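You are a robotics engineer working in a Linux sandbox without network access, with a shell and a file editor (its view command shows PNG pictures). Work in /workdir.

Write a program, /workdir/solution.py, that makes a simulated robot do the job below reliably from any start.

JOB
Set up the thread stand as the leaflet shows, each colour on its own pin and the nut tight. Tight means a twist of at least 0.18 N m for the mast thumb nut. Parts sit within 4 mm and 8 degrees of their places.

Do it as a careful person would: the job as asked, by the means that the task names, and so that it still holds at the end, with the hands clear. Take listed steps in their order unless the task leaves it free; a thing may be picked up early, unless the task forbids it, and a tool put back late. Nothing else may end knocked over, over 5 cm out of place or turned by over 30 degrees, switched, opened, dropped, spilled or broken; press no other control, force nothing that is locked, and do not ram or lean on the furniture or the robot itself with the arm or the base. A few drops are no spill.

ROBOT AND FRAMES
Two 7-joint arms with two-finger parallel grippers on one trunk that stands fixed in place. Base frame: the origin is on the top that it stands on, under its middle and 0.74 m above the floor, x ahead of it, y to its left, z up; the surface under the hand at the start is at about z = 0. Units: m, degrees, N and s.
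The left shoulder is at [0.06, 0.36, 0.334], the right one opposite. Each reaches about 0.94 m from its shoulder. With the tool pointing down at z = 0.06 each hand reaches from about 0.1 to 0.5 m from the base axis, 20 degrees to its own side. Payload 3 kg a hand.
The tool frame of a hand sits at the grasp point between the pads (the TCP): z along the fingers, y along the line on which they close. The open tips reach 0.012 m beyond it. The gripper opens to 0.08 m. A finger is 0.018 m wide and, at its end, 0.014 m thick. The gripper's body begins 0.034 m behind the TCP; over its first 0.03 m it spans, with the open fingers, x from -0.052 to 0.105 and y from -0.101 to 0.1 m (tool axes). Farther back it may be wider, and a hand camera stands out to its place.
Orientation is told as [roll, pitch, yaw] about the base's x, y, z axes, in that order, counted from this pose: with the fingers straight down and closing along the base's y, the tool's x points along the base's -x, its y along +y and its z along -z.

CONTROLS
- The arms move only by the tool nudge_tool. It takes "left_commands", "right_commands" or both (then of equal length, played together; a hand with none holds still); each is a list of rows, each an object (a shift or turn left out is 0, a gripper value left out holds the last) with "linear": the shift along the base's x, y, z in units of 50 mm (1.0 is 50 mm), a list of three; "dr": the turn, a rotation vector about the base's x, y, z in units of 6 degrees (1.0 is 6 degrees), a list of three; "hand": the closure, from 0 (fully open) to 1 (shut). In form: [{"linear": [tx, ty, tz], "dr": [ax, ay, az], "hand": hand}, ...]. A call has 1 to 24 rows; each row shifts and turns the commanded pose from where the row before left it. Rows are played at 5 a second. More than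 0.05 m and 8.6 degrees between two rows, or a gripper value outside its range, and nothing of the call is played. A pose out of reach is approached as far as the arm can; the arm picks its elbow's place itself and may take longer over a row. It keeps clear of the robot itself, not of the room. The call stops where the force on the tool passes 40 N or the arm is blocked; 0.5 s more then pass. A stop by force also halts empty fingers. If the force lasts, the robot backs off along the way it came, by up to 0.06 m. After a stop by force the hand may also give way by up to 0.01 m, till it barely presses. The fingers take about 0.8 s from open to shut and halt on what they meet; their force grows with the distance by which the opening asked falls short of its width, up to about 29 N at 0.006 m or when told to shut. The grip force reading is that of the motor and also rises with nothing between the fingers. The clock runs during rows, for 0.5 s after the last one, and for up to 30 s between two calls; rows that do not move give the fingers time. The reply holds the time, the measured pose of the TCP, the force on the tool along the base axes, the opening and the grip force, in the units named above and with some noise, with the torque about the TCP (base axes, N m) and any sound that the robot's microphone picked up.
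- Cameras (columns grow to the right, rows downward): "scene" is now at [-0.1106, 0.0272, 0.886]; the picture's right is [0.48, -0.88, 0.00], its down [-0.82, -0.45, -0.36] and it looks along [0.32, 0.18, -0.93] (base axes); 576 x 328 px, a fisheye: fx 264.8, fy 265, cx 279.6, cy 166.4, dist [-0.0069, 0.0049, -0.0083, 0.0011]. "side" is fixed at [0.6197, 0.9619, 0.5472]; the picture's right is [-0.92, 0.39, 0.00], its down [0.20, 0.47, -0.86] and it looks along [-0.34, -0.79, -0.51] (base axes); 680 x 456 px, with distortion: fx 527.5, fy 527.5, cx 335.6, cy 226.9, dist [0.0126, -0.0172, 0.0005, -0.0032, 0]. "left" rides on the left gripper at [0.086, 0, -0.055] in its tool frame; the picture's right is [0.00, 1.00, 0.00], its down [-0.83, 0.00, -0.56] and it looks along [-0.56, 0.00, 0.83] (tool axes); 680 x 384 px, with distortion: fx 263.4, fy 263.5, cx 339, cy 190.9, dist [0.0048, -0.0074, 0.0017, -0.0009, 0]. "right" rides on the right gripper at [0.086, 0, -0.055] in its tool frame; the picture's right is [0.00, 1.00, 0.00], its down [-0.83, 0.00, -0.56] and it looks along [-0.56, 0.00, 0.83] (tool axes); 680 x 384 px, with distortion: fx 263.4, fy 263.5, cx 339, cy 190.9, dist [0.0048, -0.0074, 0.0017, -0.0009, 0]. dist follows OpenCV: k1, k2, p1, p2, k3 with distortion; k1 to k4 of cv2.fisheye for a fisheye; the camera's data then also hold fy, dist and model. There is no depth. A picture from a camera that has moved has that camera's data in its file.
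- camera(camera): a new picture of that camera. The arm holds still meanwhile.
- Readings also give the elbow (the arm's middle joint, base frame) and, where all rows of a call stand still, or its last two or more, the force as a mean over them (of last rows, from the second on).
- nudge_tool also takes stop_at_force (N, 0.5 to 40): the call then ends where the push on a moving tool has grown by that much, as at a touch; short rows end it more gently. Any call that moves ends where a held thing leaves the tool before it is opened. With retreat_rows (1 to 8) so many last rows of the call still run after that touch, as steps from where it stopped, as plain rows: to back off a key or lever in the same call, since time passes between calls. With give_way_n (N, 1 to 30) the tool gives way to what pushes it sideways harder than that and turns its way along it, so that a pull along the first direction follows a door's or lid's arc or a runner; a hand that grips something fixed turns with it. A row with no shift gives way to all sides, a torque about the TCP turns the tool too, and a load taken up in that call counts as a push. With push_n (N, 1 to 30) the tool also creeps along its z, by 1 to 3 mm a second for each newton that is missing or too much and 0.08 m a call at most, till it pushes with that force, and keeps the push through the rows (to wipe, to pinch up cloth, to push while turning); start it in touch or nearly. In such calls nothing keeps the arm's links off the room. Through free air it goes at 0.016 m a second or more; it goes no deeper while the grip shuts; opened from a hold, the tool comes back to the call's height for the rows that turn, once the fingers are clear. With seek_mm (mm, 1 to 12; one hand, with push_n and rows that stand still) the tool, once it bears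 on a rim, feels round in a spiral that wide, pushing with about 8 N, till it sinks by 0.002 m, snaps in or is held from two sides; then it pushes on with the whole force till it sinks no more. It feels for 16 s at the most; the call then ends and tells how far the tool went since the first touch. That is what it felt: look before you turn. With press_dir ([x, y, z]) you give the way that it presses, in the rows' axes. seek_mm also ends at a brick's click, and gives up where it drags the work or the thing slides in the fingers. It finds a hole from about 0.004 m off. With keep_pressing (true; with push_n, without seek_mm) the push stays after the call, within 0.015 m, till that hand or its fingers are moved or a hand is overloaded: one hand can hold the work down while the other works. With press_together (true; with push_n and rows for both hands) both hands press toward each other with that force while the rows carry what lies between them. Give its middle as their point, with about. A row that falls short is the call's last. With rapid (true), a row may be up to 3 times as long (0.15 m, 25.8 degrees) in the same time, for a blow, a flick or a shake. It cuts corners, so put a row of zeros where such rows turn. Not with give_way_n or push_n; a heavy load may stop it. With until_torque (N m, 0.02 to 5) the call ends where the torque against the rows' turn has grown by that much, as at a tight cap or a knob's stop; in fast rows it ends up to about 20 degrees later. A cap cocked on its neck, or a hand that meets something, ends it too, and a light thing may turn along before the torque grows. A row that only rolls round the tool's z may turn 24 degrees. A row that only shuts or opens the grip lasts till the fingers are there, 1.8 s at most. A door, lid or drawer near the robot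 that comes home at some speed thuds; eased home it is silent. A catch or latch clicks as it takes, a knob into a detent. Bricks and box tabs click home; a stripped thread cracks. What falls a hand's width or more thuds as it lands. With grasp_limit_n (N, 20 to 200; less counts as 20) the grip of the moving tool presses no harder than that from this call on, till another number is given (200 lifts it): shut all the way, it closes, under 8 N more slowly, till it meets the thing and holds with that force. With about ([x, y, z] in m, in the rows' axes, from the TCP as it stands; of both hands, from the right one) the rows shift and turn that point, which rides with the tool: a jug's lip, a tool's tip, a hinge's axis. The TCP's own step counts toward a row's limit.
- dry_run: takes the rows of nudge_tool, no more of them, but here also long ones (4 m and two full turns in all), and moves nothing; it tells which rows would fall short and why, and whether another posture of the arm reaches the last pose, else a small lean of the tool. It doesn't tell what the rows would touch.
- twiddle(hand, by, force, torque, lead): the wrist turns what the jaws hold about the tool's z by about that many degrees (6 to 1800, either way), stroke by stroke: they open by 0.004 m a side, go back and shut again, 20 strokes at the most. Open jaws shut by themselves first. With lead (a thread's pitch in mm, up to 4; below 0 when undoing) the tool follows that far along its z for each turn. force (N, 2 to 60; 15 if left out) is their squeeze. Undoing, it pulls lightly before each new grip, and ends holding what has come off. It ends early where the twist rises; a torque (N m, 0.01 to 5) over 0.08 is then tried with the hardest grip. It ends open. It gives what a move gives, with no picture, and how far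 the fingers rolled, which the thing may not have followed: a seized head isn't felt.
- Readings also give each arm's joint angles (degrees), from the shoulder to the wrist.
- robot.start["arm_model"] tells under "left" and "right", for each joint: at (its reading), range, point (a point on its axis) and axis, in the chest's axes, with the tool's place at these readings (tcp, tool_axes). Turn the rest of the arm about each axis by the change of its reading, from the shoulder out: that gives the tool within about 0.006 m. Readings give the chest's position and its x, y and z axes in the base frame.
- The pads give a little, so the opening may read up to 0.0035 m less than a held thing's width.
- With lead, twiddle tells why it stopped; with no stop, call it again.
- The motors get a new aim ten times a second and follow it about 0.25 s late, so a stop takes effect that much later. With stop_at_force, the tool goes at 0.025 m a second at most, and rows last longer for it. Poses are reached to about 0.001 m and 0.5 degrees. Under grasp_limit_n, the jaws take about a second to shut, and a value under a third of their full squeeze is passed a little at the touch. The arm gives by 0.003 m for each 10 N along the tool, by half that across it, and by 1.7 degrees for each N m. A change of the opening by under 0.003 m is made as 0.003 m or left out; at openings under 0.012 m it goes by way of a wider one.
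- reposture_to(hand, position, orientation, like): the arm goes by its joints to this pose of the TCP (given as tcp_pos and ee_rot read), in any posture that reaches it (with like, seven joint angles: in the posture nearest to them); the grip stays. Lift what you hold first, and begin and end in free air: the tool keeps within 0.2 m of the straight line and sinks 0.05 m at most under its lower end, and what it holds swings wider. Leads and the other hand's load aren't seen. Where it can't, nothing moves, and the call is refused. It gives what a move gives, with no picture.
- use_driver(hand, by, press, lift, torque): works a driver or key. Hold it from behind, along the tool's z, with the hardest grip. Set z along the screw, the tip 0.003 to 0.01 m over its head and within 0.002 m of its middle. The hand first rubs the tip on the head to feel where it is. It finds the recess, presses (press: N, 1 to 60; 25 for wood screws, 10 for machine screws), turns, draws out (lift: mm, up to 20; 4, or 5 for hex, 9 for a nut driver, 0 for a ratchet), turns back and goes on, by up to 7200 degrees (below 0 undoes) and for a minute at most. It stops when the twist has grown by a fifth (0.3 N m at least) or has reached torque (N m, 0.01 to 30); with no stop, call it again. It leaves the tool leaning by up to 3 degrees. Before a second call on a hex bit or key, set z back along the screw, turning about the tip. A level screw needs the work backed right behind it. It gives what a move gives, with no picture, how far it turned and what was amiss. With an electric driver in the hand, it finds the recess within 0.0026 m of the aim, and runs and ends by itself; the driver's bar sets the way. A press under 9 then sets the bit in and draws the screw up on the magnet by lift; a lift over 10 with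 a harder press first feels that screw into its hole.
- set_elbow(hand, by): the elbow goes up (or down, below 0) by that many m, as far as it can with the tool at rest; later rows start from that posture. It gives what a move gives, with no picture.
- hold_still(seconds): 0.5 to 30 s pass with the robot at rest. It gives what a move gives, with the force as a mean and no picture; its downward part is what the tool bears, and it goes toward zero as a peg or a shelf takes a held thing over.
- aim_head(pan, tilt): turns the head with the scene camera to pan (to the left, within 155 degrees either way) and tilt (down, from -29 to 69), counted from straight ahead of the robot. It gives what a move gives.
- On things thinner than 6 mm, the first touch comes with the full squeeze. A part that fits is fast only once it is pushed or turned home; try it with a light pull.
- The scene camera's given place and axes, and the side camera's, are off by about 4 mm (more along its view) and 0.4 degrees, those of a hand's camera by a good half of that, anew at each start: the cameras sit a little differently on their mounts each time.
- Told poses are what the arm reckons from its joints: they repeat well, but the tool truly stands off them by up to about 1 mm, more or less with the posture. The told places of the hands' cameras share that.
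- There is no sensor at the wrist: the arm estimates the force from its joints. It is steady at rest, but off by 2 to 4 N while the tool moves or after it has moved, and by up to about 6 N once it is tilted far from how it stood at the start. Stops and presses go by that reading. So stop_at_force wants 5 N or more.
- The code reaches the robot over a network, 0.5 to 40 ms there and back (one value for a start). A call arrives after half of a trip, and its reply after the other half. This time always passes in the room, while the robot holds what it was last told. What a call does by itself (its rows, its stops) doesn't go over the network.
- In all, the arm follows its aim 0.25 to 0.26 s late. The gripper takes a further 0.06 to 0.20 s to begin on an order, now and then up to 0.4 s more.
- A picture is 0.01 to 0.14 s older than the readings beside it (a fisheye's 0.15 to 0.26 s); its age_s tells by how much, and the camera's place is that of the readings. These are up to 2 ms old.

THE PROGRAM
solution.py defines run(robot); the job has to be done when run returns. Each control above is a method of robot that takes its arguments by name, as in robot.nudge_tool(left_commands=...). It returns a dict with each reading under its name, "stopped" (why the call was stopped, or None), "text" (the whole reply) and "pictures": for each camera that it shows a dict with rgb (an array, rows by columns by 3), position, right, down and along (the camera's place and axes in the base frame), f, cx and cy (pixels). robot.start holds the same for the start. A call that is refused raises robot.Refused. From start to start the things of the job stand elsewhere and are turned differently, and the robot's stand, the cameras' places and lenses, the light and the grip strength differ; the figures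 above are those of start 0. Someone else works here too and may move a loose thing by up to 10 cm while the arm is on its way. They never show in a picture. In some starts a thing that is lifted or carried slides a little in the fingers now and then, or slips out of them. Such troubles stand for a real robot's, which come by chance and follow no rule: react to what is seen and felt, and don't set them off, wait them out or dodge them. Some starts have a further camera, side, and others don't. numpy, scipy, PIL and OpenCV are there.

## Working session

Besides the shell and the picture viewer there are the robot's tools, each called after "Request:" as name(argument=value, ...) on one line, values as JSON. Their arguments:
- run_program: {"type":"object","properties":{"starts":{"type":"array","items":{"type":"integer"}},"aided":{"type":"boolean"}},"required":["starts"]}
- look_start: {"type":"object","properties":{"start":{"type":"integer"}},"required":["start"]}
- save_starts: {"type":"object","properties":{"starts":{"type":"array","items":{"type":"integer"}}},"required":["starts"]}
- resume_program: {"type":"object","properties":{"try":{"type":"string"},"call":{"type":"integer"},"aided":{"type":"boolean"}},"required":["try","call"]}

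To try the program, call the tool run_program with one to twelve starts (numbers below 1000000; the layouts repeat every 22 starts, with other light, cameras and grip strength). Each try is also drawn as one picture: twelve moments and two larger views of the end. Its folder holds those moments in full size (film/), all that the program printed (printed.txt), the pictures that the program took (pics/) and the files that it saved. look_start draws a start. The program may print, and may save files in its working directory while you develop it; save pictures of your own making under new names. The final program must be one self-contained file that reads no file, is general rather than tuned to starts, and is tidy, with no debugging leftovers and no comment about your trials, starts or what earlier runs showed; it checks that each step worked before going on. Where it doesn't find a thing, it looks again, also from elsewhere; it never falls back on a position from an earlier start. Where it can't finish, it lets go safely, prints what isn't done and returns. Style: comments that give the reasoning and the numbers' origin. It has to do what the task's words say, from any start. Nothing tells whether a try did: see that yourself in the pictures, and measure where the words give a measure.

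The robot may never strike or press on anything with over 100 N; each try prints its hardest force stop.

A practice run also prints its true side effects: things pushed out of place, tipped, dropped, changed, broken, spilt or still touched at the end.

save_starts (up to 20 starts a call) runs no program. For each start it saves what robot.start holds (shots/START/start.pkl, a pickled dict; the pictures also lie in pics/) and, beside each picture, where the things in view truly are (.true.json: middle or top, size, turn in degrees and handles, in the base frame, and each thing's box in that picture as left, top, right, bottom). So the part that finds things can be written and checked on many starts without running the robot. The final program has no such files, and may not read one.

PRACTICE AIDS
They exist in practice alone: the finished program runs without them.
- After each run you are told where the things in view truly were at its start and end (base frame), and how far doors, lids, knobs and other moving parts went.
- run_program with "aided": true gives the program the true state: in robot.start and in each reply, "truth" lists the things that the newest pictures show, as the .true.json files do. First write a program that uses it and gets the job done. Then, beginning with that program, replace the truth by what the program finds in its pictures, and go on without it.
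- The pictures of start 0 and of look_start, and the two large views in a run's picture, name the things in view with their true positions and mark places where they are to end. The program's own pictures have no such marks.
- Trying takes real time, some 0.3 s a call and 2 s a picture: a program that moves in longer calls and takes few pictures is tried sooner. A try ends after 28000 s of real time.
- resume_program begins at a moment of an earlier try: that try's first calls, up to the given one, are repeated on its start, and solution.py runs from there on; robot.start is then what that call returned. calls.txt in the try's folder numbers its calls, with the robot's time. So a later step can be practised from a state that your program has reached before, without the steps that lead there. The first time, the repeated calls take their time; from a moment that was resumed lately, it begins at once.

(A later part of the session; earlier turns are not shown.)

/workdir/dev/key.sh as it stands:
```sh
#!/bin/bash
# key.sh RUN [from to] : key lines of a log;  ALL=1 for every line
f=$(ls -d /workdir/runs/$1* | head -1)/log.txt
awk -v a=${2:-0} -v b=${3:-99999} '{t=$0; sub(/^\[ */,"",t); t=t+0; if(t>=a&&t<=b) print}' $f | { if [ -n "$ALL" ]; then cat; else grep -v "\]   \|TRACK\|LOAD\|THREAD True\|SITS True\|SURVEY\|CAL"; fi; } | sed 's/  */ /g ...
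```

Request:
run_program(starts=[70,71,79,80,81,82,83,84,85,86,87,95], aided=true)

```text
start 70: the program ran to its end; ended at 1162 s after 590 calls; force stops 0; side effects: none; picture: runs/031_start70/film.png
truly, at the start (base frame, m): thread stand base middle [0.417, 0.143, 0.045], turned -91.0 degrees; cone pad middle [0.22, -0.001, 0.013], turned 4.0 degrees; cone holder middle [0.42, -0.01, 0.033], turned -90.0 degrees; overlock cone middle [0.345, 0.338, 0.067], turned -91.0 degrees; cone pad middle [0.343, -0.095, 0.013], turned -79.0 degrees; cone holder middle [0.415, -0.09, 0.033], turned -90.0 degrees; overlock cone middle [0.271, 0.444, 0.067], turned 114.0 degrees; cone pad middle [0.148, -0.191, 0.005], turned -31.0 degrees; cone holder middle [0.45, -0.193, 0.033], turned 158.0 degrees; overlock cone middle [0.251, 0.34, 0.067], turned -91.0 degrees; cone pad middle [0.34, -0.012, 0.013], turned -90.0 degrees; cone holder middle [0.485, -0.06, 0.033], turned -90.0 degrees; overlock cone middle [0.38, 0.428, 0.067], turned -27.0 degrees; square mast middle [0.483, -0.145, 0.118], turned -90.0 degrees; thread guide arm middle [0.312, 0.527, 0.018], turned -1.0 degrees; thread guide arm middle [0.313, 0.577, 0.018], turned -1.0 degrees
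truly, at the end (base frame, m): thread stand base middle [0.417, 0.143, 0.045], turned -91.0 degrees; cone pad middle [0.476, 0.2, 0.019], turned -5.0 degrees; cone holder middle [0.358, 0.085, 0.049], turned -74.0 degrees; overlock cone middle [0.475, 0.2, 0.083], turned -22.0 degrees; cone pad middle [0.359, 0.086, 0.019], turned -58.0 degrees; cone holder middle [0.36, 0.203, 0.049], turned -71.0 degrees; overlock cone middle [0.474, 0.084, 0.083], turned 63.0 degrees; cone pad middle [0.474, 0.084, 0.019], turned 18.0 degrees; cone holder middle [0.474, 0.084, 0.049], turned -173.0 degrees; overlock cone middle [0.36, 0.202, 0.083], turned 18.0 degrees; cone pad middle [0.36, 0.202, 0.019], turned -78.0 degrees; cone holder middle [0.475, 0.2, 0.049], turned -65.0 degrees; overlock cone middle [0.359, 0.086, 0.083], turned 12.0 degrees; square mast middle [0.417, 0.143, 0.124], turned -47.0 degrees; thread guide arm middle [0.416, 0.143, 0.217], turned -137.0 degrees; thread guide arm middle [0.416, 0.143, 0.193], turned -47.0 degrees
[ 106.2   36 c82 p22] survey 18 parts
[ 459.8   62 c254 p54] Once more: things have changed round a holder.
[1162.2  112 c555 p109] The thread stand is set up, and its nut is tight.
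[1162.2  112 c555 p109] END

start 71: the program ran to its end; ended at 1154 s after 572 calls; force stops 0; side effects: none; picture: runs/031_start71/film.png
truly, at the start (base frame, m): thread stand base middle [0.355, 0.05, 0.045], turned -90.0 degrees; cone pad middle [0.253, -0.112, 0.013], turned -90.0 degrees; cone holder middle [0.42, -0.11, 0.033], turned -90.0 degrees; overlock cone middle [0.357, 0.222, 0.067], turned -90.0 degrees; cone pad middle [0.253, -0.2, 0.013], turned -90.0 degrees; cone holder middle [0.411, -0.21, 0.033], turned 127.0 degrees; overlock cone middle [0.237, 0.321, 0.067], turned 175.0 degrees; cone pad middle [0.14, -0.221, 0.005], turned -167.0 degrees; cone holder middle [0.461, -0.291, 0.033], turned 86.0 degrees; overlock cone middle [0.273, 0.236, 0.067], turned 163.0 degrees; cone pad middle [0.34, -0.112, 0.013], turned -90.0 degrees; cone holder middle [0.485, -0.16, 0.033], turned -90.0 degrees; overlock cone middle [0.357, 0.318, 0.067], turned -90.0 degrees; square mast middle [0.483, -0.245, 0.118], turned -90.0 degrees; thread guide arm middle [0.32, 0.41, 0.018], turned 0.0 degrees; thread guide arm middle [0.32, 0.46, 0.018], turned 0.0 degrees
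truly, at the end (base frame, m): thread stand base middle [0.355, 0.05, 0.045], turned -90.0 degrees; cone pad middle [0.297, -0.008, 0.019], turned -80.0 degrees; cone holder middle [0.297, -0.008, 0.049], turned -70.0 degrees; overlock cone middle [0.414, 0.107, 0.083], turned -120.0 degrees; cone pad middle [0.413, 0.108, 0.019], turned -40.0 degrees; cone holder middle [0.298, 0.108, 0.049], turned 127.0 degrees; overlock cone middle [0.413, -0.008, 0.083], turned 145.0 degrees; cone pad middle [0.414, -0.009, 0.019], turned -124.0 degrees; cone holder middle [0.413, -0.008, 0.049], turned 136.0 degrees; overlock cone middle [0.297, 0.108, 0.083], turned 133.0 degrees; cone pad middle [0.297, 0.107, 0.019], turned -50.0 degrees; cone holder middle [0.413, 0.108, 0.049], turned -60.0 degrees; overlock cone middle [0.297, -0.007, 0.083], turned -150.0 degrees; square mast middle [0.355, 0.05, 0.124], turned -45.0 degrees; thread guide arm middle [0.355, 0.05, 0.217], turned 44.0 degrees; thread guide arm middle [0.355, 0.05, 0.193], turned -46.0 degrees
[ 110.5   51 c80 p22] survey 18 parts
[1153.5  150 c538 p107] The thread stand is set up, and its nut is tight.
[1153.5  150 c538 p107] END

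start 79: the program ran to its end; ended at 1184 s after 579 calls; force stops 0; side effects: none; picture: runs/031_start79/film.png
truly, at the start (base frame, m): thread stand base middle [0.355, 0.05, 0.045], turned -90.0 degrees; cone pad middle [0.253, -0.112, 0.013], turned -90.0 degrees; cone holder middle [0.42, -0.11, 0.033], turned -90.0 degrees; overlock cone middle [0.47, 0.209, 0.067], turned 143.0 degrees; cone pad middle [0.305, -0.197, 0.013], turned -29.0 degrees; cone holder middle [0.394, -0.211, 0.033], turned -14.0 degrees; overlock cone middle [0.263, 0.318, 0.067], turned -90.0 degrees; cone pad middle [0.153, -0.245, 0.005], turned 72.0 degrees; cone holder middle [0.444, -0.303, 0.033], turned -169.0 degrees; overlock cone middle [0.306, 0.212, 0.067], turned 108.0 degrees; cone pad middle [0.34, -0.112, 0.013], turned -90.0 degrees; cone holder middle [0.494, -0.131, 0.033], turned -139.0 degrees; overlock cone middle [0.431, 0.336, 0.067], turned 172.0 degrees; square mast middle [0.483, -0.245, 0.118], turned -90.0 degrees; thread guide arm middle [0.32, 0.41, 0.018], turned 0.0 degrees; thread guide arm middle [0.32, 0.46, 0.018], turned 0.0 degrees
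truly, at the end (base frame, m): thread stand base middle [0.355, 0.05, 0.045], turned -90.0 degrees; cone pad middle [0.296, -0.008, 0.019], turned -69.0 degrees; cone holder middle [0.297, -0.008, 0.049], turned -70.0 degrees; overlock cone middle [0.414, 0.108, 0.083], turned 103.0 degrees; cone pad middle [0.413, 0.108, 0.019], turned -20.0 degrees; cone holder middle [0.297, 0.109, 0.049], turned 26.0 degrees; overlock cone middle [0.414, -0.009, 0.083], turned -121.0 degrees; cone pad middle [0.413, -0.007, 0.019], turned 163.0 degrees; cone holder middle [0.414, -0.008, 0.049], turned -129.0 degrees; overlock cone middle [0.296, 0.108, 0.083], turned 108.0 degrees; cone pad middle [0.297, 0.108, 0.019], turned -49.0 degrees; cone holder middle [0.413, 0.108, 0.049], turned -108.0 degrees; overlock cone middle [0.297, -0.009, 0.083], turned 52.0 degrees; square mast middle [0.355, 0.05, 0.124], turned -45.0 degrees; thread guide arm middle [0.355, 0.05, 0.217], turned 43.0 degrees; thread guide arm middle [0.355, 0.05, 0.193], turned -47.0 degrees
[ 103.6   38 c77 p22] survey 18 parts
[ 997.2  143 c526 p106] The nut has met the rim of its seat.
[1183.8  144 c545 p108] The thread stand is set up, and its nut is tight.
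[1183.8  144 c545 p108] END

start 80: the program ran to its end; ended at 1210 s after 602 calls; force stops 0; side effects: none; picture: runs/031_start80/film.png
truly, at the start (base frame, m): thread stand base middle [0.376, -0.155, 0.045], turned -91.0 degrees; cone pad middle [0.253, -0.312, 0.013], turned -90.0 degrees; cone holder middle [0.471, -0.311, 0.033], turned 78.0 degrees; overlock cone middle [0.391, 0.009, 0.067], turned -156.0 degrees; cone pad middle [0.282, -0.416, 0.013], turned 65.0 degrees; cone holder middle [0.415, -0.39, 0.033], turned -90.0 degrees; overlock cone middle [0.24, 0.143, 0.067], turned 150.0 degrees; cone pad middle [0.146, -0.515, 0.005], turned -138.0 degrees; cone holder middle [0.41, -0.458, 0.033], turned -165.0 degrees; overlock cone middle [0.169, 0.016, 0.059], turned 89.0 degrees; cone pad middle [0.34, -0.312, 0.013], turned -90.0 degrees; cone holder middle [0.485, -0.392, 0.033], turned 138.0 degrees; overlock cone middle [0.435, 0.121, 0.067], turned -6.0 degrees; square mast middle [0.483, -0.445, 0.118], turned -90.0 degrees; thread guide arm middle [0.32, 0.21, 0.018], turned 0.0 degrees; thread guide arm middle [0.32, 0.26, 0.018], turned 0.0 degrees
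truly, at the end (base frame, m): thread stand base middle [0.376, -0.155, 0.045], turned -91.0 degrees; cone pad middle [0.436, -0.098, 0.019], turned -102.0 degrees; cone holder middle [0.318, -0.212, 0.049], turned 107.0 degrees; overlock cone middle [0.436, -0.098, 0.083], turned -117.0 degrees; cone pad middle [0.317, -0.212, 0.019], turned 110.0 degrees; cone holder middle [0.32, -0.095, 0.049], turned -111.0 degrees; overlock cone middle [0.433, -0.214, 0.083], turned 177.0 degrees; cone pad middle [0.433, -0.214, 0.019], turned -109.0 degrees; cone holder middle [0.435, -0.098, 0.049], turned -116.0 degrees; overlock cone middle [0.32, -0.097, 0.083], turned -153.0 degrees; cone pad middle [0.32, -0.096, 0.019], turned -42.0 degrees; cone holder middle [0.433, -0.215, 0.049], turned 156.0 degrees; overlock cone middle [0.317, -0.212, 0.083], turned -115.0 degrees; square mast middle [0.376, -0.155, 0.124], turned -44.0 degrees; thread guide arm middle [0.376, -0.155, 0.193], turned -44.0 degrees; thread guide arm middle [0.376, -0.155, 0.217], turned 42.0 degrees
[ 112.8   40 c82 p22] survey 18 parts
[1209.7  149 c566 p115] The thread stand is set up, and its nut is tight.
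[1209.7  149 c566 p115] END

start 81: the program ran to its end; ended at 1267 s after 642 calls; force stops 0; side effects: none; picture: runs/031_start81/film.png
truly, at the start (base frame, m): thread stand base middle [0.355, 0.15, 0.045], turned -90.0 degrees; cone pad middle [0.151, -0.012, 0.005], turned -124.0 degrees; cone holder middle [0.42, -0.01, 0.033], turned -90.0 degrees; overlock cone middle [0.408, 0.31, 0.067], turned 153.0 degrees; cone pad middle [0.253, -0.1, 0.013], turned -90.0 degrees; cone holder middle [0.397, -0.115, 0.033], turned 11.0 degrees; overlock cone middle [0.231, 0.424, 0.067], turned -79.0 degrees; cone pad middle [0.146, -0.162, 0.005], turned -136.0 degrees; cone holder middle [0.415, -0.185, 0.033], turned -90.0 degrees; overlock cone middle [0.304, 0.324, 0.067], turned 93.0 degrees; cone pad middle [0.34, -0.012, 0.013], turned -90.0 degrees; cone holder middle [0.498, -0.048, 0.033], turned 16.0 degrees; overlock cone middle [0.424, 0.423, 0.067], turned -85.0 degrees; square mast middle [0.483, -0.145, 0.118], turned -90.0 degrees; thread guide arm middle [0.32, 0.51, 0.018], turned 0.0 degrees; thread guide arm middle [0.32, 0.56, 0.018], turned 0.0 degrees
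truly, at the end (base frame, m): thread stand base middle [0.355, 0.15, 0.045], turned -90.0 degrees; cone pad middle [0.296, 0.092, 0.019], turned -139.0 degrees; cone holder middle [0.413, 0.208, 0.049], turned -71.0 degrees; overlock cone middle [0.414, 0.208, 0.083], turned 108.0 degrees; cone pad middle [0.414, 0.209, 0.019], turned -50.0 degrees; cone holder middle [0.297, 0.208, 0.049], turned 61.0 degrees; overlock cone middle [0.413, 0.093, 0.083], turned -140.0 degrees; cone pad middle [0.413, 0.092, 0.019], turned -87.0 degrees; cone holder middle [0.414, 0.092, 0.049], turned -70.0 degrees; overlock cone middle [0.297, 0.209, 0.083], turned -140.0 degrees; cone pad middle [0.297, 0.208, 0.019], turned -60.0 degrees; cone holder middle [0.297, 0.092, 0.049], turned 56.0 degrees; overlock cone middle [0.297, 0.092, 0.083], turned 156.0 degrees; square mast middle [0.355, 0.15, 0.124], turned -45.0 degrees; thread guide arm middle [0.355, 0.15, 0.217], turned 44.0 degrees; thread guide arm middle [0.355, 0.15, 0.193], turned -47.0 degrees
[ 116.9   43 c83 p22] survey 18 parts
[ 387.6   71 c205 p44] Once more: the holder has slipped out of the fingers.
[ 841.8  125 c446 p89] Once more: the cone has slipped out of the fingers.
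[ 858.9  125 c459 p91] A picture is left out: the left arm finds no way there
[1266.7  140 c606 p116] The thread stand is set up, and its nut is tight.
[1266.7  140 c606 p116] END

start 82: the program ran to its end; ended at 766 s after 385 calls; force stops 2, the hardest at 104 N; side effects: none; picture: runs/031_start82/film.png
truly, at the start (base frame, m): thread stand base middle [0.355, -0.15, 0.045], turned -90.0 degrees; cone pad middle [0.253, -0.312, 0.013], turned -90.0 degrees; cone holder middle [0.42, -0.31, 0.033], turned -90.0 degrees; overlock cone middle [0.42, 0.018, 0.067], turned 124.0 degrees; cone pad middle [0.253, -0.4, 0.013], turned -90.0 degrees; cone holder middle [0.386, -0.418, 0.033], turned -111.0 degrees; overlock cone middle [0.28, 0.099, 0.067], turned -1.0 degrees; cone pad middle [0.169, -0.501, 0.005], turned 64.0 degrees; cone holder middle [0.478, -0.505, 0.033], turned -166.0 degrees; overlock cone middle [0.107, 0.021, 0.059], turned -81.0 degrees; cone pad middle [0.335, -0.304, 0.013], turned -49.0 degrees; cone holder middle [0.49, -0.371, 0.033], turned 157.0 degrees; overlock cone middle [0.449, 0.135, 0.067], turned -61.0 degrees; square mast middle [0.483, -0.445, 0.118], turned -90.0 degrees; thread guide arm middle [0.32, 0.21, 0.018], turned 0.0 degrees; thread guide arm middle [0.32, 0.26, 0.018], turned 0.0 degrees
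truly, at the end (base frame, m): thread stand base middle [0.234, -0.17, 0.045], turned -25.0 degrees; cone pad middle [0.205, -0.093, 0.019], turned -121.0 degrees; cone holder middle [0.418, -0.32, 0.033], turned -87.0 degrees; overlock cone middle [0.42, 0.018, 0.067], turned 124.0 degrees; cone pad middle [0.262, -0.246, 0.019], turned 16.0 degrees; cone holder middle [0.389, -0.43, 0.033], turned -108.0 degrees; overlock cone middle [0.28, 0.099, 0.067], turned -1.0 degrees; cone pad middle [0.169, -0.501, 0.005], turned 64.0 degrees; cone holder middle [0.486, -0.512, 0.033], turned -164.0 degrees; overlock cone middle [0.107, 0.021, 0.059], turned -81.0 degrees; cone pad middle [0.157, -0.199, 0.019], turned 64.0 degrees; cone holder middle [0.491, -0.378, 0.033], turned 160.0 degrees; overlock cone middle [0.449, 0.135, 0.067], turned -61.0 degrees; square mast middle [0.488, -0.452, 0.118], turned -87.0 degrees; thread guide arm middle [0.32, 0.21, 0.018], turned 0.0 degrees; thread guide arm middle [0.32, 0.26, 0.018], turned 0.0 degrees
[ 172.4  156 c115 p34] survey 18 parts
[ 310.0  189 c173 p47] Once more: a pad is not where it was.
[ 318.9  189 c178 p48] A picture is left out: the right arm finds no way there
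[ 376.2  196 c205 p53] The pad for green has met the rim of its seat.
[ 378.9  196 c207 p53] Once more: the pad for green met something over its seat.
[ 383.9  197 c211 p54] Once more: the base is not where it was.
[ 388.0  198 c214 p55] Once more: the base is not where it was.
[ 427.1  206 c234 p57] Once more: things have changed round a pad.
[ 442.2  213 c237 p58] Once more: the hand met something on its way down to a pad.
[ 460.0  221 c242 p59] Once more: the hand met something on its way down to a pad.
[ 477.2  230 c246 p60] Once more: the hand met something on its way down to a pad.
[ 496.6  239 c252 p62] Once more: a pad is not where it was.
[ 508.6  239 c260 p63] A picture is left out: the right arm finds no way there
[ 537.3  247 c274 p65] Once more: things have changed round a pad.
[ 557.7  255 c283 p66] Once more: things have changed round a pad.
[ 576.1  264 c291 p67] Once more: things have changed round a pad.
[ 585.8  271 c293 p68] Once more: things have changed round a pad.
[ 605.9  280 c302 p69] Once more: things have changed round a pad.
[ 623.7  288 c306 p70] Once more: the hand met something on its way down to a pad.
[ 651.2  297 c316 p71] Once more: the hand met something on its way down to a pad.
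[ 667.2  305 c320 p72] Once more: the hand met something on its way down to a pad.
[ 689.5  314 c328 p74] Once more: things have changed round a pad.
[ 706.8  322 c335 p75] Once more: things have changed round a pad.
[ 725.1  331 c343 p76] Once more: things have changed round a pad.
[ 735.1  340 c345 p77] Once more: things have changed round a pad.
[ 758.8  350 c353 p78] Once more: the hand met something on its way down to a pad.
[ 758.8  350 c353 p78] Stopping: the tries are used up.
[ 766.0  350 c357 p78] Not done: pad for green, pad for khaki, holder for black, holder for white, holder for green, holder for khaki, mast, black cone, white cone, green cone, khaki cone, lower guide arm, spacer, upper guide arm, nut, tightening the nut.
[ 766.0  350 c357 p78] END

start 83: the program ran to its end; ended at 1137 s after 606 calls; force stops 0; side effects: none; picture: runs/031_start83/film.png
truly, at the start (base frame, m): thread stand base middle [0.347, 0.051, 0.045], turned -86.0 degrees; cone pad middle [0.253, -0.112, 0.013], turned -90.0 degrees; cone holder middle [0.42, -0.11, 0.033], turned -90.0 degrees; overlock cone middle [0.36, 0.234, 0.067], turned -90.0 degrees; cone pad middle [0.291, -0.255, 0.013], turned 9.0 degrees; cone holder middle [0.375, -0.203, 0.033], turned 169.0 degrees; overlock cone middle [0.245, 0.345, 0.067], turned -6.0 degrees; cone pad middle [0.166, -0.248, 0.005], turned -168.0 degrees; cone holder middle [0.415, -0.285, 0.033], turned -90.0 degrees; overlock cone middle [0.234, 0.237, 0.067], turned 146.0 degrees; cone pad middle [0.34, -0.112, 0.013], turned -90.0 degrees; cone holder middle [0.485, -0.16, 0.033], turned -90.0 degrees; overlock cone middle [0.405, 0.323, 0.067], turned 3.0 degrees; square mast middle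 [0.483, -0.245, 0.118], turned -90.0 degrees; thread guide arm middle [0.323, 0.421, 0.018], turned 0.0 degrees; thread guide arm middle [0.323, 0.471, 0.018], turned 0.0 degrees
truly, at the end (base frame, m): thread stand base middle [0.347, 0.051, 0.045], turned -86.0 degrees; cone pad middle [0.293, -0.012, 0.019], turned -105.0 degrees; cone holder middle [0.292, -0.011, 0.049], turned -66.0 degrees; overlock cone middle [0.401, 0.113, 0.083], turned -106.0 degrees; cone pad middle [0.401, 0.113, 0.019], turned 56.0 degrees; cone holder middle [0.285, 0.105, 0.049], turned -157.0 degrees; overlock cone middle [0.405, -0.004, 0.083], turned -52.0 degrees; cone pad middle [0.409, -0.004, 0.019], turned -92.0 degrees; cone holder middle [0.408, -0.003, 0.049], turned -36.0 degrees; overlock cone middle [0.285, 0.103, 0.083], turned 119.0 degrees; cone pad middle [0.285, 0.104, 0.019], turned -67.0 degrees; cone holder middle [0.401, 0.113, 0.049], turned -57.0 degrees; overlock cone middle [0.292, -0.012, 0.083], turned -133.0 degrees; square mast middle [0.347, 0.051, 0.124], turned -41.0 degrees; thread guide arm middle [0.347, 0.051, 0.217], turned -131.0 degrees; thread guide arm middle [0.347, 0.051, 0.193], turned -41.0 degrees
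[ 102.8   42 c77 p22] survey 18 parts
[ 959.4  138 c510 p103] Once more: things have changed round a nut.
[ 969.2  143 c513 p104] Once more: things have changed round a nut.
[1000.8  178 c515 p105] Once more: things have changed round a nut.
[1010.8  183 c519 p106] Once more: things have changed round a nut.
[1016.1  188 c521 p107] Once more: things have changed round a nut.
[1027.9  194 c525 p108] Once more: things have changed round a nut.
[1036.9  202 c527 p109] Once more: things have changed round a nut.
[1048.0  212 c529 p110] Once more: a nut is not where it was.
[1131.2  237 c561 p117] Once more: things have changed round a nut.
[1131.2  237 c561 p117] Stopping: the tries are used up.
[1136.5  237 c563 p117] Not done: nut, tightening the nut.
[1136.5  237 c563 p117] END

start 84: the program ran to its end; ended at 793 s after 321 calls; force stops 0; side effects: none; picture: runs/031_start84/film.png
truly, at the start (base frame, m): thread stand base middle [0.29, -0.046, 0.045], turned -92.0 degrees; cone pad middle [0.108, -0.205, 0.005], turned 56.0 degrees; cone holder middle [0.358, -0.2, 0.033], turned 5.0 degrees; overlock cone middle [0.391, 0.139, 0.067], turned 166.0 degrees; cone pad middle [0.209, -0.217, 0.013], turned -70.0 degrees; cone holder middle [0.377, -0.294, 0.033], turned -30.0 degrees; overlock cone middle [0.108, 0.222, 0.059], turned 152.0 degrees; cone pad middle [0.185, -0.384, 0.013], turned -144.0 degrees; cone holder middle [0.332, -0.398, 0.033], turned 33.0 degrees; overlock cone middle [0.087, 0.118, 0.059], turned -94.0 degrees; cone pad middle [0.29, -0.212, 0.013], turned -90.0 degrees; cone holder middle [0.44, -0.4, 0.033], turned 126.0 degrees; overlock cone middle [0.322, 0.245, 0.067], turned 173.0 degrees; square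 mast middle [0.433, -0.345, 0.118], turned -90.0 degrees; thread guide arm middle [0.27, 0.31, 0.018], turned 0.0 degrees; thread guide arm middle [0.27, 0.36, 0.018], turned 0.0 degrees
truly, at the end (base frame, m): thread stand base middle [0.29, -0.046, 0.045], turned -92.0 degrees; cone pad middle [0.108, -0.205, 0.005], turned 56.0 degrees; cone holder middle [0.358, -0.2, 0.033], turned 5.0 degrees; overlock cone middle [0.391, 0.139, 0.067], turned 166.0 degrees; cone pad middle [0.23, -0.101, 0.019], turned -52.0 degrees; cone holder middle [0.377, -0.294, 0.033], turned -30.0 degrees; overlock cone middle [0.108, 0.222, 0.059], turned 152.0 degrees; cone pad middle [0.185, -0.384, 0.013], turned -144.0 degrees; cone holder middle [0.332, -0.398, 0.033], turned 33.0 degrees; overlock cone middle [0.087, 0.118, 0.059], turned -94.0 degrees; cone pad middle [0.235, 0.015, 0.019], turned -82.0 degrees; cone holder middle [0.44, -0.4, 0.033], turned 126.0 degrees; overlock cone middle [0.322, 0.245, 0.067], turned 173.0 degrees; square mast middle [0.433, -0.345, 0.118], turned -90.0 degrees; thread guide arm middle [0.27, 0.31, 0.018], turned 0.0 degrees; thread guide arm middle [0.27, 0.36, 0.018], turned 0.0 degrees
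ut: the left arm finds no way there
[ 464.2 1611 c200 p53] Once more: things have changed round a pad.
[ 471.4 1616 c203 p54] Once more: things have changed round a pad.
[ 477.3 1621 c205 p55] Once more: things have changed round a pad.
[ 487.2 1626 c208 p56] Once more: a pad is not where it was.
[ 493.5 1626 c212 p57] A picture is left out: the left arm finds no way there
[ 493.5 1626 c212 p57] A picture is left out: the left arm finds no way there
[ 512.2 1640 c216 p58] Once more: a pad is not where it was.
[ 519.9 1640 c222 p59] A picture is left out: the left arm finds no way there
[ 549.0 1657 c231 p61] Once more: a pad is not where it was.
[ 551.0 1657 c232 p61] A picture is left out: the left arm finds no way there
[ 571.0 1669 c240 p64] Once more: a pad is not where it was.
[ 572.8 1669 c241 p64] A picture is left out: the left arm finds no way there
[ 602.2 1686 c250 p67] Once more: a pad is not where it was.
[ 604.1 1686 c251 p67] A picture is left out: the left arm finds no way there
[ 642.0 1706 c261 p69] Once more: the left arm was stopped: stopped (left hand): the arm was blocked (forearm on something outside); the commanded pose is now the measured one.
[ 650.1 1713 c262 p69] Once more: the left arm was stopped: stopped (left hand): the arm was blocked; the commanded pose is now the measured one.
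[ 656.9 1718 c263 p69] Once more: the left arm was stopped: stopped (left hand): the arm was blocked (forearm on something outside); the commanded pose is now the measured one.
[ 676.4 1726 c272 p70] Once more: a pad is not where it was.
[ 690.6 1726 c281 p70] A picture is left out: the left arm was stopped: stopped (left hand): the arm was blocked; the commanded pose is now the measured one
[ 699.7 2037 c287 p72] Once more: no way is found to take a pad.
[ 734.8 2037 c292 p73] A picture is left out: the right arm finds no way there
[ 734.8 2037 c292 p73] A picture is left out: the right arm finds no way there
[ 734.8 2283 c292 p73] Once more: no way is found to take a pad.
[ 766.1 2283 c293 p73] A picture is left out: the left arm finds no way there
[ 787.6 2292 c303 p76] Once more: things have changed round a pad.
[ 787.6 2292 c303 p76] Stopping: the tries are used up.
[ 793.3 2292 c306 p76] Not done: pad for green, pad for khaki, holder for black, holder for white, holder for green, holder for khaki, mast, black cone, white cone, green cone, khaki cone, lower guide arm, spacer, upper guide arm, nut, tightening the nut.
[ 793.3 2292 c306 p76] END

start 85: the program ran to its end; ended at 1249 s after 614 calls; force stops 0; side effects: none; picture: runs/031_start85/film.png
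truly, at the start (base frame, m): thread stand base middle [0.355, 0.0, 0.045], turned -90.0 degrees; cone pad middle [0.253, -0.162, 0.013], turned -90.0 degrees; cone holder middle [0.42, -0.16, 0.033], turned -90.0 degrees; overlock cone middle [0.391, 0.155, 0.067], turned 32.0 degrees; cone pad middle [0.214, -0.239, 0.013], turned -167.0 degrees; cone holder middle [0.391, -0.241, 0.033], turned -87.0 degrees; overlock cone middle [0.263, 0.268, 0.067], turned -90.0 degrees; cone pad middle [0.225, -0.366, 0.013], turned -104.0 degrees; cone holder middle [0.439, -0.348, 0.033], turned -61.0 degrees; overlock cone middle [0.134, 0.191, 0.059], turned 117.0 degrees; cone pad middle [0.34, -0.162, 0.013], turned -90.0 degrees; cone holder middle [0.496, -0.2, 0.033], turned -38.0 degrees; overlock cone middle [0.439, 0.294, 0.067], turned -34.0 degrees; square mast middle [0.483, -0.295, 0.118], turned -90.0 degrees; thread guide arm middle [0.32, 0.36, 0.018], turned 0.0 degrees; thread guide arm middle [0.32, 0.41, 0.018], turned 0.0 degrees
truly, at the end (base frame, m): thread stand base middle [0.355, 0.0, 0.045], turned -90.0 degrees; cone pad middle [0.297, -0.057, 0.019], turned -80.0 degrees; cone holder middle [0.298, 0.058, 0.049], turned -65.0 degrees; overlock cone middle [0.414, 0.058, 0.083], turned 10.0 degrees; cone pad middle [0.414, 0.058, 0.019], turned 149.0 degrees; cone holder middle [0.298, -0.058, 0.049], turned -57.0 degrees; overlock cone middle [0.413, -0.059, 0.083], turned -119.0 degrees; cone pad middle [0.414, -0.058, 0.019], turned -151.0 degrees; cone holder middle [0.413, -0.057, 0.049], turned -21.0 degrees; overlock cone middle [0.298, 0.058, 0.083], turned -76.0 degrees; cone pad middle [0.297, 0.058, 0.019], turned -61.0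 degrees; cone holder middle [0.414, 0.058, 0.049], turned 1.0 degrees; overlock cone middle [0.297, -0.057, 0.083], turned -134.0 degrees; square mast middle [0.355, 0.0, 0.124], turned -44.0 degrees; thread guide arm middle [0.355, 0.0, 0.217], turned 49.0 degrees; thread guide arm middle [0.356, 0.0, 0.193], turned -46.0 degrees
[ 101.6   41 c74 p22] survey 18 parts
[ 676.2  119 c347 p75] Once more: the cone has slipped out of the fingers.
[1249.4  157 c577 p116] The thread stand is set up, and its nut is tight.
[1249.4  157 c577 p116] END

start 86: the program ran to its end; ended at 1239 s after 626 calls; force stops 0; side effects: none; picture: runs/031_start86/film.png
truly, at the start (base frame, m): thread stand base middle [0.343, 0.149, 0.045], turned -91.0 degrees; cone pad middle [0.217, -0.014, 0.013], turned 45.0 degrees; cone holder middle [0.376, -0.015, 0.033], turned -179.0 degrees; overlock cone middle [0.456, 0.374, 0.067], turned 150.0 degrees; cone pad middle [0.253, -0.1, 0.013], turned -90.0 degrees; cone holder middle [0.424, -0.074, 0.033], turned 1.0 degrees; overlock cone middle [0.232, 0.422, 0.067], turned 163.0 degrees; cone pad middle [0.138, -0.227, 0.005], turned -42.0 degrees; cone holder middle [0.437, -0.2, 0.033], turned 7.0 degrees; overlock cone middle [0.258, 0.336, 0.067], turned -95.0 degrees; cone pad middle [0.343, -0.177, 0.013], turned 178.0 degrees; cone holder middle [0.485, -0.06, 0.033], turned -90.0 degrees; overlock cone middle [0.353, 0.44, 0.067], turned -64.0 degrees; square mast middle [0.483, -0.145, 0.118], turned -90.0 degrees; thread guide arm middle [0.33, 0.519, 0.018], turned -5.0 degrees; thread guide arm middle [0.334, 0.569, 0.018], turned -5.0 degrees
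truly, at the end (base frame, m): thread stand base middle [0.343, 0.149, 0.045], turned -91.0 degrees; cone pad middle [0.286, 0.207, 0.019], turned 43.0 degrees; cone holder middle [0.284, 0.092, 0.049], turned -163.0 degrees; overlock cone middle [0.403, 0.205, 0.083], turned 90.0 degrees; cone pad middle [0.402, 0.206, 0.019], turned -83.0 degrees; cone holder middle [0.402, 0.206, 0.049], turned 20.0 degrees; overlock cone middle [0.399, 0.09, 0.083], turned 104.0 degrees; cone pad middle [0.401, 0.089, 0.019], turned -114.0 degrees; cone holder middle [0.4, 0.089, 0.049], turned 47.0 degrees; overlock cone middle [0.286, 0.207, 0.083], turned 114.0 degrees; cone pad middle [0.283, 0.092, 0.019], turned -156.0 degrees; cone holder middle [0.286, 0.208, 0.049], turned -55.0 degrees; overlock cone middle [0.284, 0.091, 0.083], turned -156.0 degrees; square mast middle [0.343, 0.148, 0.124], turned -46.0 degrees; thread guide arm middle [0.343, 0.148, 0.217], turned 42.0 degrees; thread guide arm middle [0.343, 0.149, 0.193], turned -47.0 degrees
[ 120.9   42 c83 p22] survey 18 parts
[ 382.2   80 c199 p44] Once more: a holder is not where it was.
[ 460.2   84 c245 p54] Once more: the holder has slipped out of the fingers.
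[1238.9  145 c590 p117] The thread stand is set up, and its nut is tight.
[1238.9  145 c590 p117] END

start 87: the program ran to its end; ended at 1347 s after 667 calls; force stops 0; side effects: none; picture: runs/031_start87/film.png
truly, at the start (base frame, m): thread stand base middle [0.355, -0.045, 0.045], turned -89.0 degrees; cone pad middle [0.253, -0.212, 0.013], turned -90.0 degrees; cone holder middle [0.465, -0.229, 0.033], turned 170.0 degrees; overlock cone middle [0.376, 0.118, 0.067], turned -1.0 degrees; cone pad middle [0.256, -0.288, 0.013], turned -92.0 degrees; cone holder middle [0.415, -0.29, 0.033], turned -90.0 degrees; overlock cone middle [0.263, 0.218, 0.067], turned -90.0 degrees; cone pad middle [0.202, -0.379, 0.011], turned -80.0 degrees; cone holder middle [0.473, -0.393, 0.033], turned 172.0 degrees; overlock cone middle [0.117, 0.19, 0.059], turned -140.0 degrees; cone pad middle [0.34, -0.212, 0.013], turned -90.0 degrees; cone holder middle [0.302, -0.437, 0.03], turned -178.0 degrees; overlock cone middle [0.426, 0.208, 0.067], turned -180.0 degrees; square mast middle [0.483, -0.345, 0.118], turned -90.0 degrees; thread guide arm middle [0.32, 0.31, 0.018], turned 0.0 degrees; thread guide arm middle [0.32, 0.36, 0.018], turned 0.0 degrees
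truly, at the end (base frame, m): thread stand base middle [0.355, -0.045, 0.045], turned -89.0 degrees; cone pad middle [0.299, -0.105, 0.019], turned -78.0 degrees; cone holder middle [0.299, -0.104, 0.049], turned -159.0 degrees; overlock cone middle [0.413, 0.014, 0.083], turned -20.0 degrees; cone pad middle [0.412, 0.014, 0.019], turned -15.0 degrees; cone holder middle [0.295, 0.012, 0.049], turned -69.0 degrees; overlock cone middle [0.414, -0.103, 0.083], turned -123.0 degrees; cone pad middle [0.414, -0.102, 0.019], turned -125.0 degrees; cone holder middle [0.412, 0.014, 0.049], turned -122.0 degrees; overlock cone middle [0.296, 0.011, 0.083], turned 20.0 degrees; cone pad middle [0.296, 0.011, 0.019], turned -39.0 degrees; cone holder middle [0.415, -0.102, 0.049], turned -46.0 degrees; overlock cone middle [0.299, -0.104, 0.083], turned 71.0 degrees; square mast middle [0.355, -0.045, 0.124], turned -44.0 degrees; thread guide arm middle [0.355, -0.045, 0.193], turned -44.0 degrees; thread guide arm middle [0.355, -0.045, 0.217], turned 46.0 degrees
[ 112.8   40 c78 p22] survey 18 parts
[ 324.1   79 c170 p39] Once more: things have changed round a pad.
[ 555.8  100 c291 p61] Once more: things have changed round a holder.
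[ 604.7  105 c315 p65] The holder for khaki has met the rim of its seat.
[ 817.0  142 c422 p84] Once more: the cone has slipped out of the fingers.
[1347.2  169 c628 p121] The thread stand is set up, and its nut is tight.
[1347.2  169 c628 p121] END

start 95: the program ran to its end; ended at 1207 s after 590 calls; force stops 0; side effects: none; picture: runs/031_start95/film.png
truly, at the start (base frame, m): thread stand base middle [0.384, -0.145, 0.045], turned -88.0 degrees; cone pad middle [0.253, -0.312, 0.013], turned -90.0 degrees; cone holder middle [0.42, -0.31, 0.033], turned -90.0 degrees; overlock cone middle [0.455, 0.098, 0.067], turned 127.0 degrees; cone pad middle [0.253, -0.4, 0.013], turned -90.0 degrees; cone holder middle [0.415, -0.39, 0.033], turned -90.0 degrees; overlock cone middle [0.145, 0.149, 0.059], turned -105.0 degrees; cone pad middle [0.157, -0.465, 0.005], turned 135.0 degrees; cone holder middle [0.474, -0.509, 0.033], turned -89.0 degrees; overlock cone middle [0.138, 0.022, 0.059], turned -169.0 degrees; cone pad middle [0.34, -0.312, 0.013], turned -90.0 degrees; cone holder middle [0.485, -0.36, 0.033], turned -90.0 degrees; overlock cone middle [0.357, 0.118, 0.067], turned -90.0 degrees; square mast middle [0.483, -0.445, 0.118], turned -90.0 degrees; thread guide arm middle [0.32, 0.21, 0.018], turned 0.0 degrees; thread guide arm middle [0.32, 0.26, 0.018], turned 0.0 degrees
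truly, at the end (base frame, m): thread stand base middle [0.384, -0.145, 0.045], turned -88.0 degrees; cone pad middle [0.44, -0.085, 0.019], turned -67.0 degrees; cone holder middle [0.328, -0.205, 0.049], turned -68.0 degrees; overlock cone middle [0.441, -0.085, 0.083], turned 108.0 degrees; cone pad middle [0.329, -0.204, 0.019], turned -49.0 degrees; cone holder middle [0.325, -0.089, 0.049], turned -88.0 degrees; overlock cone middle [0.444, -0.2, 0.083], turned -83.0 degrees; cone pad middle [0.445, -0.201, 0.019], turned -146.0 degrees; cone holder middle [0.445, -0.201, 0.049], turned -48.0 degrees; overlock cone middle [0.324, -0.089, 0.083], turned -46.0 degrees; cone pad middle [0.324, -0.089, 0.019], turned -29.0 degrees; cone holder middle [0.44, -0.085, 0.049], turned -58.0 degrees; overlock cone middle [0.328, -0.205, 0.083], turned 172.0 degrees; square mast middle [0.384, -0.145, 0.124], turned -43.0 degrees; thread guide arm middle [0.384, -0.145, 0.193], turned -43.0 degrees; thread guide arm middle [0.384, -0.145, 0.217], turned 46.0 degrees
[ 108.9   36 c81 p22] survey 18 parts
[1206.9  141 c554 p110] The thread stand is set up, and its nut is tight.
[1206.9  141 c554 p110] END
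```

```bash
cd /workdir/dev; grep "SURVEY\|CAL\|MAST" ../runs/031_start82/log.txt | sed 's/  */ /g' | cut -c1-220; ./key.sh 031_start82 172 430; ALL=1 W=210 ./key.sh 031_start82 355 392
```

```text
[ 67.7 4 c54 p16] CAL (array([-1.5, 1.4, 2.7]), array([-2.2, -1.6, -1.6])) (array([0.8, 0.6, 0.2]), array([ 0.2, -0.8, 0.8])) base [ 354.1 -149.6 0. ] tilt 0.2 yaw 0.0 s0.92 ERR [-0.9 0.4 0. ] tt 0 ty -90.0
[ 82.3 7 c62 p18] MAST [('mast [ 484.4 -443.3 8.6] tilt 0.1 yaw -0.0 s0.86', 'ERR [1.2 1.7 0.6] tt 0 ty -90.0')]
[ 109.1 8 c81 p22] CAL (array([-2. , 1.8, 2.5]), array([-1.6, -1.3, -1.4])) (array([ 0.3, -0.1, 0.2]), array([-0.8, -0.4, 1. ])) base [ 353.9 -149.7 0.1] tilt 0.0 yaw 0.0 s0.92 ERR [-1.1 0.3 0.1] tt 0 ty -90.0
[ 172.4 156 c115 p34] SURVEY base [ 353.9 -149.7 0.1] tilt 0.0 yaw 0.0 s0.92 
[ 172.4 156 c115 p34] SURVEY mast [ 484.4 -443.3 8.6] tilt 0.1 yaw -0.0 s0.86 
[ 172.4 156 c115 p34] SURVEY cone [418.9 18. 7.7] tilt 0.1 yaw 0.1 s0.86 [36.1 62.9]
[ 172.4 156 c115 p34] SURVEY cone [278.7 99.1 7.6] tilt 0.0 yaw 0.0 s0.78 [80.7 72.2]
[ 172.4 156 c115 p34] SURVEY cone [447.8 135.2 8.2] tilt 0.1 yaw -0.1 s0.77 [86.8 97.7]
[ 172.4 156 c115 p34] SURVEY holder [ 418.5 -309.1 8.8] tilt 0.0 yaw -0.1 s0.97 
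[ 172.4 156 c115 p34] SURVEY holder [ 387.5 -416.8 8. ] tilt 0.1 yaw -0.1 s0.93 
[ 172.4 156 c115 p34] SURVEY holder [ 480.1 -504.4 8. ] tilt 0.1 yaw -0.1 s0.88 
[ 172.4 156 c115 p34] SURVEY holder [ 488.2 -370.2 8.7] tilt 0.0 yaw -0.1 s0.87 
[ 172.4 156 c115 p34] SURVEY guide arm [318.5 260.1 14.6] tilt 0.1 yaw -0.1 s0.93 
[ 172.4 156 c115 p34] SURVEY guide arm [318.6 210.2 14.7] tilt 0.1 yaw -0.1 s0.92 
[ 172.4 156 c115 p34] SURVEY pad [ 253.9 -310.5 8. ] tilt 0.0 yaw 0.2 s0.96 
[ 172.4 156 c115 p34] SURVEY pad [ 254. -398.8 8. ] tilt 0.0 yaw 0.1 s0.96 
[ 172.4 156 c115 p34] SURVEY pad [ 333.7 -303. 8.8] tilt 0.0 yaw -0.0 s0.96 
[ 172.4 156 c115 p34] SURVEY pad [ 170. -499.8 0. ] tilt 0.0 yaw 0.0 s0.94 
[ 172.4 156 c115 p34] SURVEY nut [ 307.3 -461.8 8. ] tilt 0.0 yaw -0.0 s0.84 
[ 172.4 156 c115 p34] SURVEY spacer [ 315.3 -374.7 8. ] tilt 0.0 yaw -0.0 s0.90 
[ 172.4 156 c115 p34] SURVEY cone [105.9 21.1 0. ] tilt 0.1 yaw 0.1 s0.94 [ 21.2 107.4]
[ 172.4 156 c115 p34] >>> survey 18 parts
[ 172.4 169 c115 p34] PLAN right pad [ 333.7 -303. 8.8] tilt 0.0 yaw -0.0 s0.96 -> pad for black cost 5.2
[ 207.1 170 c124 p36] TOOK pad [ 334.4 -302.2 146.9] tilt 0.1 yaw 0.1 s0.94 gap 47.3 lean 10
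[ 229.4 180 c138 p39] PLAN right pad [ 254. -398.8 8. ] tilt 0.0 yaw 0.1 s0.96 -> pad for white cost 6.7
[ 259.3 181 c147 p41] TOOK pad [ 253.8 -398.2 146. ] tilt 0.0 yaw 0.2 s0.97 gap 47.5 lean 32
[ 287.7 188 c166 p45] PLAN right pad [ 253.9 -310.5 8. ] tilt 0.0 yaw 0.2 s0.96 -> pad for green cost 7.9
[ 310.0 189 c173 p47] >>> Once more: a pad is not where it was.
[ 318.9 189 c178 p48] >>> A picture is left out: the right arm finds no way there
[ 322.5 195 c181 p49] PLAN right pad [ 320.1 -325. 8.2] tilt 0.0 yaw 0.2 s0.95 -> pad for green cost 6.1
[ 355.4 195 c192 p51] TOOK pad [ 320.6 -324.6 146. ] tilt 0.1 yaw 0.3 s0.92 gap 47.0 lean 20
[ 376.2 196 c205 p53] THREAD False height 44.2 entry 76
[ 376.2 196 c205 p53] >>> The pad for green has met the rim of its seat.
[ 378.9 196 c207 p53] >>> Once more: the pad for green met something over its seat.
[ 383.9 197 c211 p54] >>> Once more: the base is not where it was.
[ 388.0 198 c214 p55] >>> Once more: the base is not where it was.
[ 404.7 205 c224 p56] PLAN left pad [ 201. -102.9 1. ] tilt 0.0 yaw 0.1 s0.33 -> pad for green cost 3.6
[ 427.1 206 c234 p57] MOVED pad [ 154.6 -200.4 11.6] tilt 0.3 yaw 0.0 s0.33 by 109
[ 427.1 206 c234 p57] >>> Once more: things have changed round a pad.
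[ 427.1 213 c234 p57] PLAN left pad [ 154.6 -200.4 11.6] tilt 0.3 yaw 0.0 s0.33 -> pad for green cost 5.7
[ 355.4 195 c192 p51] nudge r 6.4s [ 320.6 -324.6 162.1] [ 0. -19.8 -129.9] F[-1.3 -1.1 0. ] gap 47.0 stop_at_force=20 
[ 355.4 195 c192 p51] TOOK pad [ 320.6 -324.6 146. ] tilt 0.1 yaw 0.3 s0.92 gap 47.0 lean 20
[ 358.4 196 c193 p51] repos r 3.0s [413.6 -90.1 164.3] [ 0.3 -20.1 139.5] F[ 1. -0.5 -0.2] gap 47.0 dq [ 9. 25. 10. -26. 43. -7. 76.] err 0.2 rooms [110. 342. 388. 52.] 
[ 360.6 196 c194 p51] nudge r 2.2s [ 395. -113. 163.7] [ 0.3 -20.1 139.5] F[ 0.1 -0.2 -1.7] gap 47.0 stop_at_force=7 
[ 360.6 196 c195 p52] look 52
[ 360.6 196 c195 p52] LOAD 52 0.91 hold [ 0.8 0.3 16.2] [-0.3 0.2 -0.1] moved [-0.7 -0.4 0.4] ERR [1.6 0.8 0.5] tt 1 ty 176.0
[ 360.6 196 c195 p52] TRACK [52] base [ 356.3 -148.4 0.5] tilt 0.2 yaw -0.1 s0.92 ERR [1.3 1.6 0.5] tt 0 ty -90.0 | 
[ 362.8 196 c196 p52] nudge r 2.2s [412.9 -89.8 164.4] [ 0.3 -20.1 139.5] F[ 0.1 -0.1 -0.6] gap 47.0 stop_at_force=7 
[ 363.9 196 c197 p52] nudge r 1.1s [413.9 -92.1 164.5] [ -0.7 -20. 139.9] F[-0.2 0.3 -0.5] gap 47.0 stop_at_force=7 
[ 366.6 196 c198 p52] nudge r 2.7s [414.6 -91.1 119.2] [ -0.3 -19.6 139.8] F[-0.2 0.2 0.4] gap 47.0 stop_at_force=7 
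[ 366.6 196 c199 p53] look 53
[ 366.6 196 c199 p53] LOAD 53 0.95 hold [ 1.1 0.3 16.4] [-0.2 0. -0.3] moved [-0.8 -0.6 0.5] ERR [1.4 1. 0.8] tt 0 ty 176.0
[ 366.6 196 c199 p53] TRACK [52, 53] base [ 356.4 -148.5 0.3] tilt 0.2 yaw -0.1 s0.92 ERR [1.4 1.5 0.3] tt 0 ty -90.0 | 
[ 368.4 196 c200 p53] nudge r 1.8s [414.4 -92.2 109.9] [ -0.7 -20.1 139.3] F[-1. 0. -0.4] gap 47.0 stop_at_force=7 
[ 370.1 196 c201 p53] nudge r 1.7s [414.3 -92.1 101.9] [ -0.7 -20.1 139.4] F[-0.5 -0.3 -1.2] gap 47.0 stop_at_force=7 
[ 371.8 196 c202 p53] nudge r 1.7s [414.5 -92.1 75.3] [ -0.2 -20.4 139.2] F[-1.1 -0.6 -0.8] gap 7.6 stop_at_force=7 stopped in row 7 (right hand): the held thing left the tool; the comma
[ 373.5 196 c203 p53] hold_ r 1.7s [414.5 -92.1 75.2] [ -0.2 -20.4 139.2] F[-0.6 -1.4 -0.6] gap 5.9 seconds=1.2 
[ 374.5 196 c204 p53] nudge r 1.0s [414.5 -92.1 75.2] [ -0.2 -20.4 139.2] F[-1.1 -1.1 -0.3] gap 5.9 stop_at_force=12 give_way_n=3 stopped in row 3 (right hand): the force on the tool changed by as muc
[ 376.2 196 c205 p53] hold_ r 1.7s [414.5 -92.1 75.2] [ -0.2 -20.4 139.1] F[-1.2 -0.8 -0.3] gap 5.9 seconds=1.2 
[ 376.2 196 c205 p53] THREAD False height 44.2 entry 76
[ 376.2 196 c205 p53] >>> The pad for green has met the rim of its seat.
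[ 377.1 196 c206 p53] nudge r 0.9s [414.3 -91.5 75.1] [ -0.2 -20.4 139.2] F[-2.5 -0.5 -1.5] gap 5.9 stop_at_force=7 stopped in row 1 (right hand): the force on the tool changed by as muc
[ 378.9 196 c207 p53] hold_ r 1.8s [414.3 -91.5 75.1] [ -0.2 -20.4 139.2] F[-2.9 0.1 -1.4] gap 5.9 seconds=1.2 
[ 378.9 196 c207 p53] >>> Once more: the pad for green met something over its seat.
[ 381.1 196 c208 p53] nudge r 2.2s [415. -92.2 166.1] [ -0.7 -20.3 139.4] F[ -1.1 0.2 -14.8] gap 10.1 
[ 381.8 196 c209 p53] repos r 0.7s [414.8 -91.7 165.1] [ -0.5 -19.9 139.7] F[ -1.9 0.4 -15. ] gap 10.1 dq [ 1. 0. -1. -0. -1. -0. 1.] err 1.3 rooms [233. 343. 389. 52.] 
[ 383.9 196 c210 p53] nudge r 2.1s [ 396.2 -114.1 164.6] [ -0.2 -19.9 139.6] F[ -0.7 0.6 -15. ] gap 10.1 stop_at_force=7 
[ 383.9 196 c211 p54] look 54
[ 383.9 197 c211 p54] LOAD 54 0.33 hold [-0.3 1.1 11.8] [-0.1 -2.1 -3.7] moved [-2.5 0.7 -3.7] ERR [ -8.9 -10.1 48.8] tt 13 ty 173.0
[ 383.9 197 c211 p54] >>> Once more: the base is not where it was.
[ 385.9 197 c212 p54] repos r 2.0s [415.7 -89.8 162. ] [ 0.9 -18.2 145.9] F[ -1.7 -1.1 -14.4] gap 10.5 dq [ 4. 5. -2. -6. -6. 2. 1.] err 3.4 rooms [226. 337. 381. 52.] 
[ 388.0 197 c213 p54] nudge r 2.1s [ 399.3 -114.9 162.7] [ 1.2 -17.7 145.9] F[ -2.5 -0.3 -14.8] gap 10.5 stop_at_force=7 
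[ 388.0 197 c214 p55] look 55
[ 388.0 198 c214 p55] LOAD 55 0.33 hold [ 0.4 1.4 18.6] [-0.1 -9.8 -3.2] moved [-3.6 0.4 3.4] ERR [-10.7 -7.8 42.4] tt 13 ty 179.0
[ 388.0 198 c214 p55] >>> Once more: the base is not where it was.
[ 389.8 198 c215 p55] nudge r 1.8s [ 399.2 -115. 177.8] [ 1.1 -17.6 145.9] F[ -1.8 0.6 -13.9] gap 10.5 
[ 390.9 198 c216 p55] repos r 1.1s [295. -93.8 176.1] [ 0. -13.2 -174.2] F[ -0.6 -1.1 -13.8] gap 10.5 dq [ 19. -10. -4. 11. -9. -2. -19.] err 0.8 rooms [164. 277. 326. 52.] 
```

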